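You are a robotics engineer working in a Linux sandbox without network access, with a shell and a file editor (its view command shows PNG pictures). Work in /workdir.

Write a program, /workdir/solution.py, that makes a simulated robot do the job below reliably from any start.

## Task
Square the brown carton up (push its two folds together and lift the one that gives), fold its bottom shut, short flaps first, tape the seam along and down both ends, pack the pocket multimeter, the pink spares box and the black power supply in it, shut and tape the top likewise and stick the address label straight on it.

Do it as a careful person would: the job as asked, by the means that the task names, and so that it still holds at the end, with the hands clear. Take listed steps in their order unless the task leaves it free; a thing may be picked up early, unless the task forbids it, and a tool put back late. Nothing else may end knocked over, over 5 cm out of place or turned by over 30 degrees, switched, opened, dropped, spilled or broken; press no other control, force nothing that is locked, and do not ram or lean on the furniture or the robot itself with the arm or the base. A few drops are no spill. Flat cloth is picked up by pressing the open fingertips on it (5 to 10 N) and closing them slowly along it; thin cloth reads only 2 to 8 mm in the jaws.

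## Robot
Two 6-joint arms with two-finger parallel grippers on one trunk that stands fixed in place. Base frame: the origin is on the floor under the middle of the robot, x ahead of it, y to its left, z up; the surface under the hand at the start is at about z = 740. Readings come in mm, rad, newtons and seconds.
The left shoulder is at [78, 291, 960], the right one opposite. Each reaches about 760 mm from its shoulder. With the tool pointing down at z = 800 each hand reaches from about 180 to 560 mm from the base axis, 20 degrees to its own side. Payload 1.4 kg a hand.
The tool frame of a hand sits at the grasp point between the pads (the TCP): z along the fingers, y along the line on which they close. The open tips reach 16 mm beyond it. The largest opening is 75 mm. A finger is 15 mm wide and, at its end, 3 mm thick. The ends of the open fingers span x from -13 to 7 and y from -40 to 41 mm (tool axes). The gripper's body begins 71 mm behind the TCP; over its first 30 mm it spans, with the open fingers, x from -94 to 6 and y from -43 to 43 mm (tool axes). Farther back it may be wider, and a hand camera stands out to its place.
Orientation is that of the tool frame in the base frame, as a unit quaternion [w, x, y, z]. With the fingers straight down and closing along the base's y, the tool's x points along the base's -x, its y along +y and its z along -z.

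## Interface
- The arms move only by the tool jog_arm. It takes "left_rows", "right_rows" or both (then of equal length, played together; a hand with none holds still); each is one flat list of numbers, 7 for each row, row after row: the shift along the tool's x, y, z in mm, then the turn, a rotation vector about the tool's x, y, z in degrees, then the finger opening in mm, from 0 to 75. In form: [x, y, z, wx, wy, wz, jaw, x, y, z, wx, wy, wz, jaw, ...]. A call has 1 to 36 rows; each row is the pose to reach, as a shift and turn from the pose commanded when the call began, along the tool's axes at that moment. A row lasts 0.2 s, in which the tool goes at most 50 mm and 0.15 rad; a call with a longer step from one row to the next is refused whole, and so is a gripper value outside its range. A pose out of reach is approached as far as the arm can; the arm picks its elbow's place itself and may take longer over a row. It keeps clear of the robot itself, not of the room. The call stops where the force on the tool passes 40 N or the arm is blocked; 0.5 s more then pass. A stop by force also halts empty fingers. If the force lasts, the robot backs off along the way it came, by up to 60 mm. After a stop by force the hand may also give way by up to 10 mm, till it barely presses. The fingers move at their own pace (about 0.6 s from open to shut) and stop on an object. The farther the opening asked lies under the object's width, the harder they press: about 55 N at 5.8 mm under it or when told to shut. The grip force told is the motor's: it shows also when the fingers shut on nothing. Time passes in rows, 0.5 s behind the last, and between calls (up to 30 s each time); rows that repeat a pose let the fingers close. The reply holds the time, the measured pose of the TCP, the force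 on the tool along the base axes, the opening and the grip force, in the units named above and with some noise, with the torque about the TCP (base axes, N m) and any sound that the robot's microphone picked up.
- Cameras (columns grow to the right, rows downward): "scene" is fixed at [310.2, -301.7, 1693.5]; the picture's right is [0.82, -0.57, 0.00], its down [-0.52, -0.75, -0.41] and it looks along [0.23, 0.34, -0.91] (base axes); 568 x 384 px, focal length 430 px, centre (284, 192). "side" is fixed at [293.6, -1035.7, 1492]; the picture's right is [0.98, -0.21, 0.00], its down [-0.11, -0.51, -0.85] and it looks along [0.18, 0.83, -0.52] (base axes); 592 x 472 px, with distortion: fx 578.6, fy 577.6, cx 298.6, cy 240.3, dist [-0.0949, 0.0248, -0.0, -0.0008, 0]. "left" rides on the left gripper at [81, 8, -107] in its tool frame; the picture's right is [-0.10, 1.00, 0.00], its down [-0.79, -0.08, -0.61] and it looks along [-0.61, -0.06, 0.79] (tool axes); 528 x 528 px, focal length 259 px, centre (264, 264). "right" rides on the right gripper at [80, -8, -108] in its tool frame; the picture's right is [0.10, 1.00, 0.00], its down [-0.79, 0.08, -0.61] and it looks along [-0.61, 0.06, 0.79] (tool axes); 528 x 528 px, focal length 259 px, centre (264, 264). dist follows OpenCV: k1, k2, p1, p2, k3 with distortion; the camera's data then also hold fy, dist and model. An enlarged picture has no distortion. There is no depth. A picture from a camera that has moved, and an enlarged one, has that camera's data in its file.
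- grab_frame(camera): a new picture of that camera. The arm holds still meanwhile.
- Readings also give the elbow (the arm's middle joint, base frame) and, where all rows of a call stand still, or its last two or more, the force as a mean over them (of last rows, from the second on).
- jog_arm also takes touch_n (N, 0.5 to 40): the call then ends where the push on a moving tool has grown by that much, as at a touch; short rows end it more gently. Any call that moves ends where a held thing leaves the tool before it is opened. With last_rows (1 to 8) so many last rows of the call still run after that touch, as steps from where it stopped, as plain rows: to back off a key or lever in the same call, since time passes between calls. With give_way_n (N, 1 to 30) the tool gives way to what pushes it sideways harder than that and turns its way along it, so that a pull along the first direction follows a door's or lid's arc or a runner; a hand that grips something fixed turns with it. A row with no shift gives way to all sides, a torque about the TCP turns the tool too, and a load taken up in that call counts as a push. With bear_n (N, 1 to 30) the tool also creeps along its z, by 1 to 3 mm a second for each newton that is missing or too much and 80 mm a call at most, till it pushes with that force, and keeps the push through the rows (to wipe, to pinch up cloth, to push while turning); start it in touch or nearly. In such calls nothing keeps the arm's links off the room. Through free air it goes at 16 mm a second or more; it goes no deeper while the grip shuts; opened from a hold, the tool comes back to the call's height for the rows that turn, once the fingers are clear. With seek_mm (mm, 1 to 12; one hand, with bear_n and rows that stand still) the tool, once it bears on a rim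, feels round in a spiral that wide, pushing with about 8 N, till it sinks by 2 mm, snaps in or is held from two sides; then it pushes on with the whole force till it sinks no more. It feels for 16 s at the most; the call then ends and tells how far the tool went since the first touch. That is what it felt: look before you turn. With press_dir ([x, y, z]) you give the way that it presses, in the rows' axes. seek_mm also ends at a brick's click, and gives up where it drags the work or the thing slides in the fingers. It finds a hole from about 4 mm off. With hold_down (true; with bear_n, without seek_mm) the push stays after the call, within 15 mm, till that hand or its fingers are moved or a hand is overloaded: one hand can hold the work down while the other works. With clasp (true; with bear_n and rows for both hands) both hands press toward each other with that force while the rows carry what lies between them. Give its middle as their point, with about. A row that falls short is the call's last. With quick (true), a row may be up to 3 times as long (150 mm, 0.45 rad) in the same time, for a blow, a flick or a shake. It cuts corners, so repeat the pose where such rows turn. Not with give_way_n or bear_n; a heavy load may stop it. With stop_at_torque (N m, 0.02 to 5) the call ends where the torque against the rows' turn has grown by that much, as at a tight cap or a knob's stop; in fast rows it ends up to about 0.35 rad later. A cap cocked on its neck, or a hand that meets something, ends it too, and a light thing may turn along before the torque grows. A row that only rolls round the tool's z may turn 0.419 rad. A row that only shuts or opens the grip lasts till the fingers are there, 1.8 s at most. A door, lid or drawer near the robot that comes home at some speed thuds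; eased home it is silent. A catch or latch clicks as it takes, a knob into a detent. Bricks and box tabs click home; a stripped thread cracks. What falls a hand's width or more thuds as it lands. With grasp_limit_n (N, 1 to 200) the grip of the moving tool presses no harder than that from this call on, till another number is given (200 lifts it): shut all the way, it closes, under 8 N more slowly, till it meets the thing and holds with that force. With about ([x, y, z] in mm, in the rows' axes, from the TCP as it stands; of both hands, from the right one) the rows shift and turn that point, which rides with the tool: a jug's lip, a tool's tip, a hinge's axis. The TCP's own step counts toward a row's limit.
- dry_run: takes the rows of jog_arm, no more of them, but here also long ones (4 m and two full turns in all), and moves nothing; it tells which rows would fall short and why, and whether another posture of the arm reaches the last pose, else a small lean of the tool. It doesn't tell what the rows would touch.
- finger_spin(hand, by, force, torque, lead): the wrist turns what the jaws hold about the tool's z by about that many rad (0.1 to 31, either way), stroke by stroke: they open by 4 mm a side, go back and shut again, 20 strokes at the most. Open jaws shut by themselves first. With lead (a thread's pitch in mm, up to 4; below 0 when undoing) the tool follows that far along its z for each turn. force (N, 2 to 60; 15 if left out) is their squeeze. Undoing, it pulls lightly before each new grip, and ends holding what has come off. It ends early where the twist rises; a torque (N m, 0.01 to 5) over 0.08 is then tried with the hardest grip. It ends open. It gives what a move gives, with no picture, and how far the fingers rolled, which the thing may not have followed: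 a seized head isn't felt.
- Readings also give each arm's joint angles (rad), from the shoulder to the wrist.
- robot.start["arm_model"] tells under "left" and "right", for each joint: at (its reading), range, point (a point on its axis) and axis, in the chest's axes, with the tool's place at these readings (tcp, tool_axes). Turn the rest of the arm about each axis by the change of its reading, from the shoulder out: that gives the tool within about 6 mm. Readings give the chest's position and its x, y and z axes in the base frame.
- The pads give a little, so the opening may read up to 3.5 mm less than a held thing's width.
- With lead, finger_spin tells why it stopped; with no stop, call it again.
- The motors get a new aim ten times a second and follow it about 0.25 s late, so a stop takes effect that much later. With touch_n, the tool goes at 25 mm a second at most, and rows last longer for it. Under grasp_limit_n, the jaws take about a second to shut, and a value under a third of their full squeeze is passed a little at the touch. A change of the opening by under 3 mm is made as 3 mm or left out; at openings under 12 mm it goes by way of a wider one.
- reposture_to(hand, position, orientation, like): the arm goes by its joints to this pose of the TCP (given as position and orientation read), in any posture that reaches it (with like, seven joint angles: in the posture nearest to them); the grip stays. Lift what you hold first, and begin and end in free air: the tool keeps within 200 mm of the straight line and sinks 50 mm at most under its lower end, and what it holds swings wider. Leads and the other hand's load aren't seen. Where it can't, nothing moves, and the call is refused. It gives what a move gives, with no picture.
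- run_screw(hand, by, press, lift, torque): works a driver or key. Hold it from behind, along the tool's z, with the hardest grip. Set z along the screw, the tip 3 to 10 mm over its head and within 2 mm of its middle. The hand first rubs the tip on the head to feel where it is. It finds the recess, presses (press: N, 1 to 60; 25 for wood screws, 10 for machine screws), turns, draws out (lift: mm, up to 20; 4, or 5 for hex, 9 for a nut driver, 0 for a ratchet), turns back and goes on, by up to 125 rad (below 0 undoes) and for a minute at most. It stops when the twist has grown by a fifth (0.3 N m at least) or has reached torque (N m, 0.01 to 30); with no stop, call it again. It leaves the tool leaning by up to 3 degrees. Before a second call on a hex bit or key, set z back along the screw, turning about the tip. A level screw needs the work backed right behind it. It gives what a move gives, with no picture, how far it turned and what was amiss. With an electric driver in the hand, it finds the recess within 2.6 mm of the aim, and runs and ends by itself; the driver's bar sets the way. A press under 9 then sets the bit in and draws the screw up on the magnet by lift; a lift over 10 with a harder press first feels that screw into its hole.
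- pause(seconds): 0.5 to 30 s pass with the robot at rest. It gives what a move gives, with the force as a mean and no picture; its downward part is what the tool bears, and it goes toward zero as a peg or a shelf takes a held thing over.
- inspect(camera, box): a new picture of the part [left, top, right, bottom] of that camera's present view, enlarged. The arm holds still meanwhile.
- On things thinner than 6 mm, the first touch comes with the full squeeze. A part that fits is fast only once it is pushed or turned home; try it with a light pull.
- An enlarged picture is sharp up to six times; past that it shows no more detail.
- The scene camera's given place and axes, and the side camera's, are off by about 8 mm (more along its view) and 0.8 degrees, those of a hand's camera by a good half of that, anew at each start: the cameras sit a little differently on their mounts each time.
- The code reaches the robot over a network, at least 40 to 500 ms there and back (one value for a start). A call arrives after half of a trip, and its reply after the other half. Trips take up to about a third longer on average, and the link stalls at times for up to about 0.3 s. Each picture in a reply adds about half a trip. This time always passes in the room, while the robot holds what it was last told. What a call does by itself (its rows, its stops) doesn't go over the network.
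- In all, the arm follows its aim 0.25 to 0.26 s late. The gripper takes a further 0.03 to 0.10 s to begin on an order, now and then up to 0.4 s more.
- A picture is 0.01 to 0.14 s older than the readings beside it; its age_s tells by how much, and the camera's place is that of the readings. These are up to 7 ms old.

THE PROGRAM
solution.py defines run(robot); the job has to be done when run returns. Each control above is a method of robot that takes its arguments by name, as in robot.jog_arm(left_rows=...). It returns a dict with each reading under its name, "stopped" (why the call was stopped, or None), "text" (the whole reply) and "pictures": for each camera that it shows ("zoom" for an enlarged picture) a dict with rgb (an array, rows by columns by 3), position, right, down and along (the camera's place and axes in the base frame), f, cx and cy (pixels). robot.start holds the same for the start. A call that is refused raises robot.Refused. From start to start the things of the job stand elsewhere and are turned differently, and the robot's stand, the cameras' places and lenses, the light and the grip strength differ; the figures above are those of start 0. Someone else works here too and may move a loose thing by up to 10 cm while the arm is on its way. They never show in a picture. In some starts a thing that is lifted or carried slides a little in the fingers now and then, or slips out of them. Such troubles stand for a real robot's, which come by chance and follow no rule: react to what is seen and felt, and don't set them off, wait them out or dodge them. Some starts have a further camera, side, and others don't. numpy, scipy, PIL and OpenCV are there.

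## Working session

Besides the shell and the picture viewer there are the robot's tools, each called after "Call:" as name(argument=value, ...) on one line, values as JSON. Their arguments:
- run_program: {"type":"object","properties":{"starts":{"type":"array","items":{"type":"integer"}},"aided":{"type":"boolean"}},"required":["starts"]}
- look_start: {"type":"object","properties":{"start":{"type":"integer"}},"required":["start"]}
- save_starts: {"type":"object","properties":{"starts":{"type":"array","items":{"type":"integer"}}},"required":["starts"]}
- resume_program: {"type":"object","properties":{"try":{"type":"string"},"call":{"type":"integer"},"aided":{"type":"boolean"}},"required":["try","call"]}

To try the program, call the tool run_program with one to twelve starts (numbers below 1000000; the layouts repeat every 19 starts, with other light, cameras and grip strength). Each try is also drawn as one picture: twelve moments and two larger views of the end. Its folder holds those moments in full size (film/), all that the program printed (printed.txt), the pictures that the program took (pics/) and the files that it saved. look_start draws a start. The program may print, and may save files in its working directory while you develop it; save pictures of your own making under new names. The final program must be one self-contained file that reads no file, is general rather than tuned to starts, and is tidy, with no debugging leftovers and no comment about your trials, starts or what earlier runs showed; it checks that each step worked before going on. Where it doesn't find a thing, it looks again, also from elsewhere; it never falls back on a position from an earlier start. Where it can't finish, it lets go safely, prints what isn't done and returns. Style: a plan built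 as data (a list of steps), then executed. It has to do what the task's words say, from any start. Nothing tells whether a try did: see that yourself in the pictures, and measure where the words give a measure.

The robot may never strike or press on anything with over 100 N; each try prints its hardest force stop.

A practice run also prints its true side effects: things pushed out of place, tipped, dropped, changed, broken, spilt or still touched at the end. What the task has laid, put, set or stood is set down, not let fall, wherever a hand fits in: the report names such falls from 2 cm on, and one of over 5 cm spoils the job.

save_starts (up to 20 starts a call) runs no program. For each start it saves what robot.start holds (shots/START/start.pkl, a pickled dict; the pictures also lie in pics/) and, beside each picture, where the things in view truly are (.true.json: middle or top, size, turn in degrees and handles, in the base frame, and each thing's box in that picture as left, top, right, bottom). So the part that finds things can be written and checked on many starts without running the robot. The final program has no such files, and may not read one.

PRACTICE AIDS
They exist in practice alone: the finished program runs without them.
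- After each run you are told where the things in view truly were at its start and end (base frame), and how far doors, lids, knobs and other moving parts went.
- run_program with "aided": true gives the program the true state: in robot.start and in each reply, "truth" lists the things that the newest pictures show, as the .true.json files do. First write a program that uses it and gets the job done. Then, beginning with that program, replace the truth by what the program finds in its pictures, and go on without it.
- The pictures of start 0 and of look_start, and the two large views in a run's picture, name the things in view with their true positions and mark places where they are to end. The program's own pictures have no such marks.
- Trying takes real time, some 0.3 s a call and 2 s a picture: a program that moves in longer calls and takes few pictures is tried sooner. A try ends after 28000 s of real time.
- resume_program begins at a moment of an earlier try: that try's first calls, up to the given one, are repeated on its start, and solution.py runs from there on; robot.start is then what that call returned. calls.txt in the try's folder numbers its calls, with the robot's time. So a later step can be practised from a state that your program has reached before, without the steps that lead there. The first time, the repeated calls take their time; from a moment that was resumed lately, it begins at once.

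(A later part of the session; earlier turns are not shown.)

View /workdir/v/a.png

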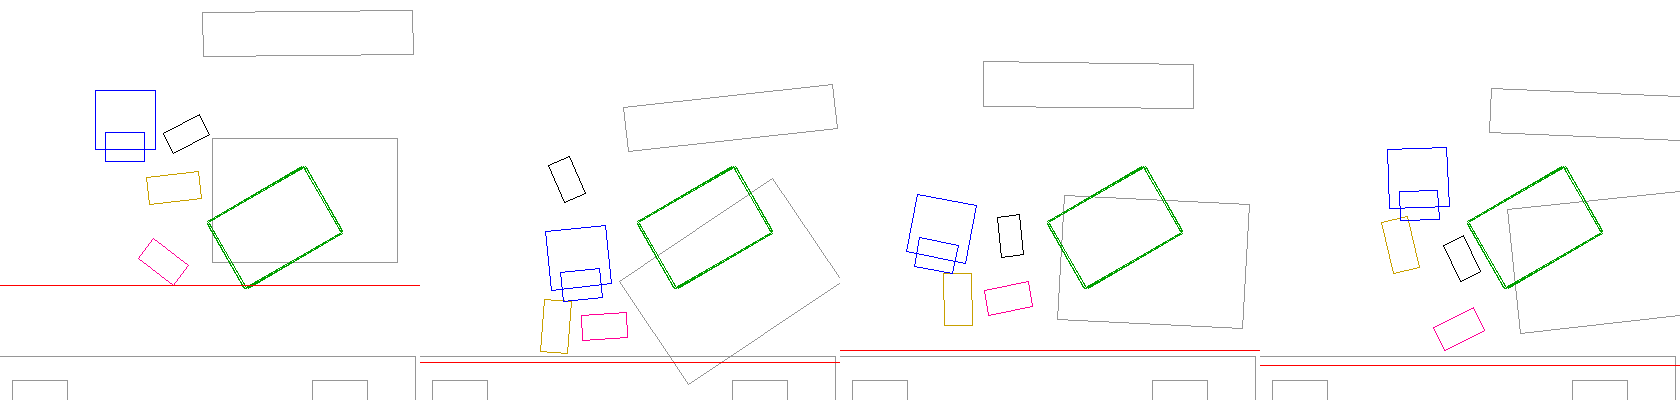

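```bash
cd /workdir && wc src/*.py && ls runs | tail -5
```

```text
   112    463   3151 src/base.py
   130    929   7518 src/cam.py
   138    941   9443 src/dev.py
   160   1231   8808 src/edges.py
   129   1079   8034 src/find.py
   193   1127   9925 src/look.py
   110    574   5086 src/plan.py
   325   1970  15386 src/rig.py
   762   5108  38541 src/steps.py
   184   1419   9479 src/world.py
  2243  14841 115371 total
058_start5
059_start0
059_start9
060_start0
061_start0
```

```bash
cd /workdir && cat src/plan.py src/dev.py tools/go.py
```

```text
def shut(job, rim):
    """How far one end of the carton is shut: 0 open, 1 short flaps in, 2 far flap bent, 3 long flaps in, 4 taped."""
    folded = job.box.folded
    if rim in job.taped:
        return 4
    if folded["far"] > 12:
        return 3 if min(folded["near"], folded["far"]) > 36 else 2
    return int(min(folded["left"], folded["right"]) > 70)


Step = collections.namedtuple("Step", "name action done")


def shutting(end, rim):
    steps = ((f"fold the {end}'s short flaps", fold_short_flaps), (f"bend the {end}'s far flap over them", tuck_far_flap),
             (f"fold the {end}'s long flaps", fold_long_flaps), (f"tape the {end}", tape))
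    return [Step(name, action, lambda job, k=k: shut(job, rim) > k) for k, (name, action) in enumerate(steps)]


def packing(name):
    return Step(f"pack the {name}", lambda job: pack(job, name), lambda job: name in job.packed)


PLAN = [Step("look the table over", survey, lambda job: job.edge is not None),
        Step("share the table out", share_out_table, lambda job: job.work),
        Step("lay the tape gun ready", lay_gun_ready, lambda job: job.box or gun_is_ready(job, job.places[GUN])),
        Step("make room", make_room, lambda job: job.tidy),
        Step("square the carton up", square_up, lambda job: job.box),
        Step("stand the carton up", stand_up, lambda job: job.box.stands),
        Step("slide the carton to the work place", slide_carton, lambda job: job.in_place() or job.labelled or job.left.held == LABEL),
        *shutting("bottom", ON_FLAPS),
        Step("lay the carton on its side", lay_down, lambda job: job.box.rim == ON_BOTTOM),
        packing(METER),
        Step("push the multimeter aside", push_meter_aside, meter_is_aside),
        packing(SPARES),
        packing(SUPPLY),
        *shutting("top", ON_BOTTOM),
        Step("put the tape gun back", return_gun, gun_is_back),
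        Step("take the label", take_label, lambda job: job.labelled or job.left.held == LABEL),
        Step("lay the label on", lay_label, lambda job: job.labelled),
        Step("press the label down", press_label, lambda job: job.labelled > 1)]


def free_hands(job):
    """Stop pushing, set down what is still in the fingers, and park the hands."""
    rig = job.rig
    rig.let_go(*SIDES)
    for side, hand in rig.hands.items():
        if hand.held and not job.still_holds(hand):
            name, place = hand.held, release(job, hand, 0)
            job.know(name, level((*place.p[:2], TABLE), bearing(job.places[name].R[:, 0])))
            job.doubted.add(name)
        if not hand.held:
            hand.use(TIP)
            rig.go({side + "_jaw": min(hand.width + 14, 75) if hand.width > hand.jaw + 1.5 else hand.jaw, "rows": 3}, rest=0)
        if job.box and job.box.rim == ON_BOTTOM and not shut(job, ON_BOTTOM) and job.box.holds(hand.goal.p):
            rig.go({side: hand.goal + UP * (TABLE + 205 - hand.goal.p[2])}, speed=70)
        elif not hand.held:
            rig.go({side: hand.goal @ Pose((0, 0, -25))}, speed=60)
    for side in sorted(SIDES, key=lambda side: -rig.hands[side].goal.p[2]):
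        if not rig.hands[side].held:
            park(job, side)
    for side, hand in rig.hands.items():
        if hand.held and hand.held != LABEL:
            put_down(job, hand, job.places[hand.held])
            park(job, side)


def take_stock(job):
    """Look afresh at all that may have changed."""
    if job.box:
        box, rim = job.box, ON_BOTTOM if job.taped else ON_FLAPS
        ways = [box.bent(near=angle, far=angle) for angle in (52, 90) if shut(job, box.rim) == 3]
        if ON_BOTTOM not in job.taped:
            ways += [Carton(box.place, rim), lying(box.place, rim), lying(box.place @ level((0, 0, 0), 180), rim)]
        job.see_carton(*SIDES, afresh=True, or_else=ways, trust=0.3)
    for name in sorted(job.doubted):
        if not (name in ITEMS and job.box and job.box.rim == ON_BOTTOM and look_inside(job, name)):
            job.see(name, *SIDES, afresh=True)


def carry_out(job, steps):
    """Always do the first step that is not done; after trouble, clear up and take stock first. Returns the steps left."""
    tries, upset = collections.Counter(), False
    while step := next((step for step in steps if not step.done(job)), None):
        tries[step] += 1
        if tries[step] > 6:
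            return steps[steps.index(step):]
        job.attempt = tries[step] - 1
        try:
            if upset:
                free_hands(job)
                take_stock(job)
                tries[step], upset = tries[step] - 1, False
            else:
                step.action(job)
                done(job, step)
        except (Trouble, job.rig.robot.Refused) as trouble:
            print(f"{step.name}: {trouble}")
            failed(job, step, trouble)
            upset = True
    return []


def run(robot):
    job = Job(Rig(robot))
    left = carry_out(job, PLAN)
    with contextlib.suppress(Trouble, robot.Refused):
        free_hands(job)
    print("Not done: " + "; ".join(step.name for step in left) if left else "The job is done.")
# development helpers (never part of the final program)
import json, pickle, os, time, sys
from PIL import Image
np.set_printoptions(precision=1, suppress=True, linewidth=200)
_log = open('log.txt', 'a')
def L(*a):
    print(*a, file=_log); _log.flush()
_n = [0]
def savepic(pic, name, rig=None, truth=None):
    Image.fromarray(pic['rgb']).save(name + '.png')
    d = {k: v for k, v in pic.items() if k != 'rgb'}
    if rig is not None:
        d['now'] = {k: v for k, v in rig.now.items() if k not in ('pictures', 'truth', 'text')}
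    d['truth'] = truth
    pickle.dump(d, open(name + '.pkl', 'wb'))
def proj(pic, P):
    d = np.asarray(P, float) - pic['position']
    z = d @ np.asarray(pic['along'])
    return np.stack([pic['cx'] + pic['f'] * (d @ np.asarray(pic['right'])) / z, pic['cy'] + pic['f'] * (d @ np.asarray(pic['down'])) / z], -1)
FIX = {}; TR = {}
def fixed_cam(rig, cam):
    if cam not in FIX:
        FIX[cam] = rig.robot.start.get('pictures', {}).get(cam) or rig.robot.grab_frame(camera=cam)['pictures'][cam]
    return FIX[cam]
def snap(rig, name, cam='side', at=None, size=250):
    if at is None:
        r = rig.robot.grab_frame(camera=cam); pic = r['pictures'][cam]
    else:
        base = fixed_cam(rig, cam) if cam in ('side', 'scene') else rig.robot.grab_frame(camera=cam)['pictures'][cam]
        u = proj(base, at); H, W = base['rgb'].shape[:2]
        s = base['f'] * size / np.linalg.norm(np.asarray(at) - base['position'])
        sy = s * H / W
        u = [min(max(u[0], s), W - s), min(max(u[1], sy), H - sy)]
        box = [max(0, u[0] - s), max(0, u[1] - sy), min(W, u[0] + s), min(H, u[1] + sy)]
        r = rig.robot.inspect(camera=cam, box=[int(round(b)) for b in box]); pic = r['pictures']['zoom']
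    _n[0] += 1
    savepic(pic, f's{_n[0]:03d}_{name}_{cam}', rig, list(TR.values()))
    return pic
CALLS = []
class Counted:
    def __init__(self, robot, n=0):
        self._r, self.n = robot, n
        self.start, self.Refused = robot.start, robot.Refused
    def __getattr__(self, name):
        f = getattr(self._r, name)
        def call(**k):
            self.n += 1
            r = f(**k)
            for x in (r.get('truth') or []): TR[x['name']] = x
            if r.get('stopped') or 'out of reach' in r.get('text', ''): L('   !! call', self.n, r.get('stopped'), [l for l in r['text'].splitlines() if 'reach' in l][:1])
            if r.get('sound'): L('   sound', self.n, r['sound'])
            return r
        return call
def pk(o):
    return ('P', o.p, o.R) if isinstance(o, Pose) else {k: pk(v) for k, v in o.items()} if isinstance(o, dict) else [pk(v) for v in o] if isinstance(o, list) else ('O', type(o).__name__, pk({k: v for k, v in o.__dict__.items() if k not in ('rig', 'robot')})) if type(o).__name__ in globals() and hasattr(o, '__dict__') and not isinstance(o, np.ndarray) else o
def unpk(o):
    if isinstance(o, tuple) and len(o) == 3 and isinstance(o[0], str) and o[0] == 'P': return Pose(o[1], o[2])
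    if isinstance(o, tuple) and len(o) == 3 and isinstance(o[0], str) and o[0] == 'O':
        x = globals()[o[1]].__new__(globals()[o[1]]); x.__dict__.update(unpk(o[2])); return x
    return {k: unpk(v) for k, v in o.items()} if isinstance(o, dict) else [unpk(v) for v in o] if isinstance(o, list) else o
JOB=[None]; FAKE=os.getcwd().startswith('/tmp/fake')
def mark(job, name):
    rig=job.rig; state={k:v for k,v in job.__dict__.items() if k not in('rig','left','right')}
    pickle.dump(dict(n=rig.robot.n, hands=pk(rig.hands), world=pk(rig.world), now={k: v for k, v in rig.now.items() if k != 'pictures'}, tr=TR, fix=FIX, frame=pk(FRAME), state=pk(state)), open(f'mark_{name}.pkl', 'wb'))
    L(f'MARK {name} call {rig.robot.n} t={rig.now["clock"]:.0f}')
def begin(robot, run=None, name=None):
    if run is None:
        rig = Rig(Counted(robot)); TR.update({x['name']: x for x in robot.start.get('truth') or []})
        for c in ('side', 'scene'):
            if c in robot.start['pictures']: FIX[c] = robot.start['pictures'][c]
        JOB[0]=Job(rig); return JOB[0]
    import glob
    m = pickle.load(open(glob.glob(f'/workdir/runs/{run}*/mark_{name}.pkl')[0], 'rb'))
    rig = Rig.__new__(Rig); rig.robot = Counted(robot, m['n']); rig.now = m['now']
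    rig.hands = unpk(m['hands']); rig.left, rig.right = rig.hands['left'], rig.hands['right']
    for h in rig.hands.values(): h.rig = rig; h.__dict__.setdefault('astray',False)
    rig.world = {**unpk(m['world']),'stand':STAND}; TR.update(m['tr']); FIX.update(m['fix']); FRAME[:]=unpk(m['frame'])
    JOB[0]=job=Job(rig); job.__dict__.update(unpk(m['state'])); job.brink=job.brink or 300; job.packed=job.packed if isinstance(job.packed,dict) else dict.fromkeys(job.packed,ORIGIN); job.labelled=int(job.labelled); return job
FRAME=[]
def note(*a):
    rig=JOB[0].rig
    if not FAKE: line(rig,' '.join(str(np.round(x,1)) if not isinstance(x,str) else x for x in a)+' '+' '.join(x[7:] for x in rig.now['text'].splitlines() if x.startswith('heard')))
def true_place(name):
    key,off,k={FLAT:('brown carton',(0,0,0),0),GUN:('blue tape gun',(35,11,0),0),LEAFLET:('carton leaflet',(0,-93,0),0),LABEL:(LABEL,(0,0,0),0)}.get(name,(name,(0,0,0),90))
    if key in TR: return level((*TR[key]['centre'][:2],TABLE),TR[key]['yaw']+k)@Pose(off)
def off(p,t,period=360):
    if t is None or not FRAME: return ''
    t=FRAME[0]@t; return f'err {(t.inv()@p.p)[:2]} {wrap(bearing(p.R[:,0])-bearing(t.R[:,0]),period):.1f}'
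def spy(g):
    snap0,loc0,lc0,survey0=Job.snapshot,locate,locate_carton,survey
    def snapshot(self,side,bare=False):
        v=snap0(self,side,bare); _n[0]+=1; v.n=_n[0]; f=f'p{_n[0]:03d}_{"held_" if bare else ""}{side}'; Image.fromarray(v.rgb).save(f+'.png')
        pickle.dump(dict(view=pk({k:x for k,x in v.__dict__.items() if k not in('rgb','shade','edges','free')}),free=np.packbits(v.free),truth=dict(TR),box=pk(self.box),world=pk(self.rig.world),frame=pk(FRAME),hands=pk(self.rig.hands),now={k:x for k,x in self.rig.now.items() if k!='pictures'},places=pk(self.places)),open(f+'.pkl','wb')); return v
    def loc(views,outline,*a):
        t=time.time(); s=loc0(views,outline,*a); n=next(k for k,o in [*LOOKS.items(),*INSIDE_LOOKS.items()] if o is outline)
        if len(views)<5 or not s.sure: L(f'   see {n.split()[0 if n==SPARES else -1]} p{views[0].n} e{s.edges:.2f} c{s.colours:.2f} d{s.doubt:.1f} {"" if s.sure else "UNSURE"} moved',vec(*a[0].gap(s.found)),off(s.found,true_place(n),180 if n in ITEMS else 360))
        return s
    def lc(views,box,*a):
        t=time.time(); s=lc0(views,box,*a); b=s.found; w=[TR.get(f'brown carton {k} wall') for k in SIDES]
        tp=level((*(np.add(w[0]['centre'],w[1]['centre'])/2)[:2],TABLE),TR['brown carton']['yaw']) if all(w) else None
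        L(f'   see box p{views[0].n} e{s.edges:.2f} d{s.doubt:.1f} {"" if s.sure else "UNSURE"} moved',vec(*box.pose.gap(b.pose)),off(b.place,tp,180),f'skew {b.skew:.0f}/{90-w[0]["now"] if w[0] else 0:.0f}',np.round(list(b.folded.values())).astype(int),flaps(),f'{time.time()-t:.0f}s')
        return s
    def sv(job):
        survey0(job); N=[n for n in job.places if true_place(n)]
        if N:
            A,B=(np.array([f(n).p[:2] for n in N]) for f in(true_place,job.places.get)); a,b=A-A.mean(0),B-B.mean(0); R=rot(UP,math.degrees(math.atan2(np.sum(a[:,0]*b[:,1]-a[:,1]*b[:,0]),np.sum(a*b))))
            FRAME[:]=[Pose(vec(*B.mean(0),0)-R@vec(*A.mean(0),0),R)]; L('survey edge',job.edge,job.brink,'worst',round(max(norm((FRAME[0]@true_place(n)).p-job.places[n].p) for n in N),1))
    if not FAKE: Job.snapshot=snapshot; g['locate']=loc; g['locate_carton']=lc; PLAN[0]=PLAN[0]._replace(action=sv)
MARKS=dict(zip([x.name for x in PLAN],'survey share gun room square stood slid short tuck long tape up pm aside pp ps short2 tuck2 long2 tape2 back got laid label'.split()))
class Stop(BaseException): pass
LAST=[None]; NT=[0,99]
def done(job,step):
    n=MARKS[step.name]
    if FAKE: L(n)
    else: mark(job,n)
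    if n==LAST[0]: raise Stop
def failed(job,step,e):
    import traceback; NT[0]+=1; L('TROUBLE',MARKS[step.name],e,'@'+'>'.join(f'{f.name}:{f.lineno}' for f in traceback.extract_tb(e.__traceback__) if f.filename.endswith('steps.py')))
    if not FAKE: line(job.rig,'   at'); snap(job.rig,'trouble','scene'); mark(job,f'trouble{NT[0]}')
    if NT[0]>=NT[1] or FAKE: raise Stop
def play(job,last=None,troubles=99,upset=False):
    LAST[0]=last; NT[:]=0,troubles
    try:
        if upset: free_hands(job); take_stock(job)
        left=carry_out(job,PLAN); L('LEFT',[MARKS[x.name] for x in left]); free_hands(job)
    except Stop: pass
    except Exception:
        import traceback
        if FAKE: raise
        L(traceback.format_exc(limit=-4))
def flaps():
    return ' '.join(f"{''.join(w[0] if w not in ('bottom','back') else ('B' if w=='bottom' else 'k') for w in n.split()[2:4])}={x['now']:.0f}" for n,x in sorted(TR.items()) if 'now' in x and abs(x['now'])>0.6 and 'back wall' not in n and 'right wall' not in n)
def line(rig, tag, sides=SIDES):
    c = TR.get('brown carton', {})
    L(tag, *(s[0]+'m%d,%d,%d F%d,%d,%d'%(*np.round(rig.hands[s].miss),*np.round(rig.now.get(s+"_mean force",rig.now[s+"_force"]))) for s in sides), flaps(), 'C', *(int(v) for v in [*c.get('centre',()),c.get('yaw',0),c.get('tilt',0)]))
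def dsnap(name,size=110):
    if FAKE: return
    job=JOB[0]; snap(job.rig,name,'side' if 'side' in FIX else 'scene',label_place(job.box)@vec(0,20,10),size)
# go.py LAST NTROUBLES [RUN MARK [extra code]]: write the dev solution.py (from the start, or resumed at a mark) and print the call number
import sys,re,glob
a=sys.argv[1:]; src="import sys; sys.path.insert(0,'/workdir/tools')\nfrom load import load; load(globals())\ndef run(robot):\n"
if len(a)<3: src+=f"    play(begin(robot),'{a[0]}',{a[1]})\n"
else:
    src+=f"    job=begin(robot,'{a[2]}','{a[3]}'); {a[4] if a[4:] else 'pass'}\n    play(job,'{a[0]}',{a[1]},{a[3].startswith('trouble')})\n"
    print(re.findall(f'MARK {a[3]} call \\d+',open(glob.glob(f'/workdir/runs/{a[2]}*/log.txt')[0]).read()))
open('/workdir/solution.py','w').write(src)
```

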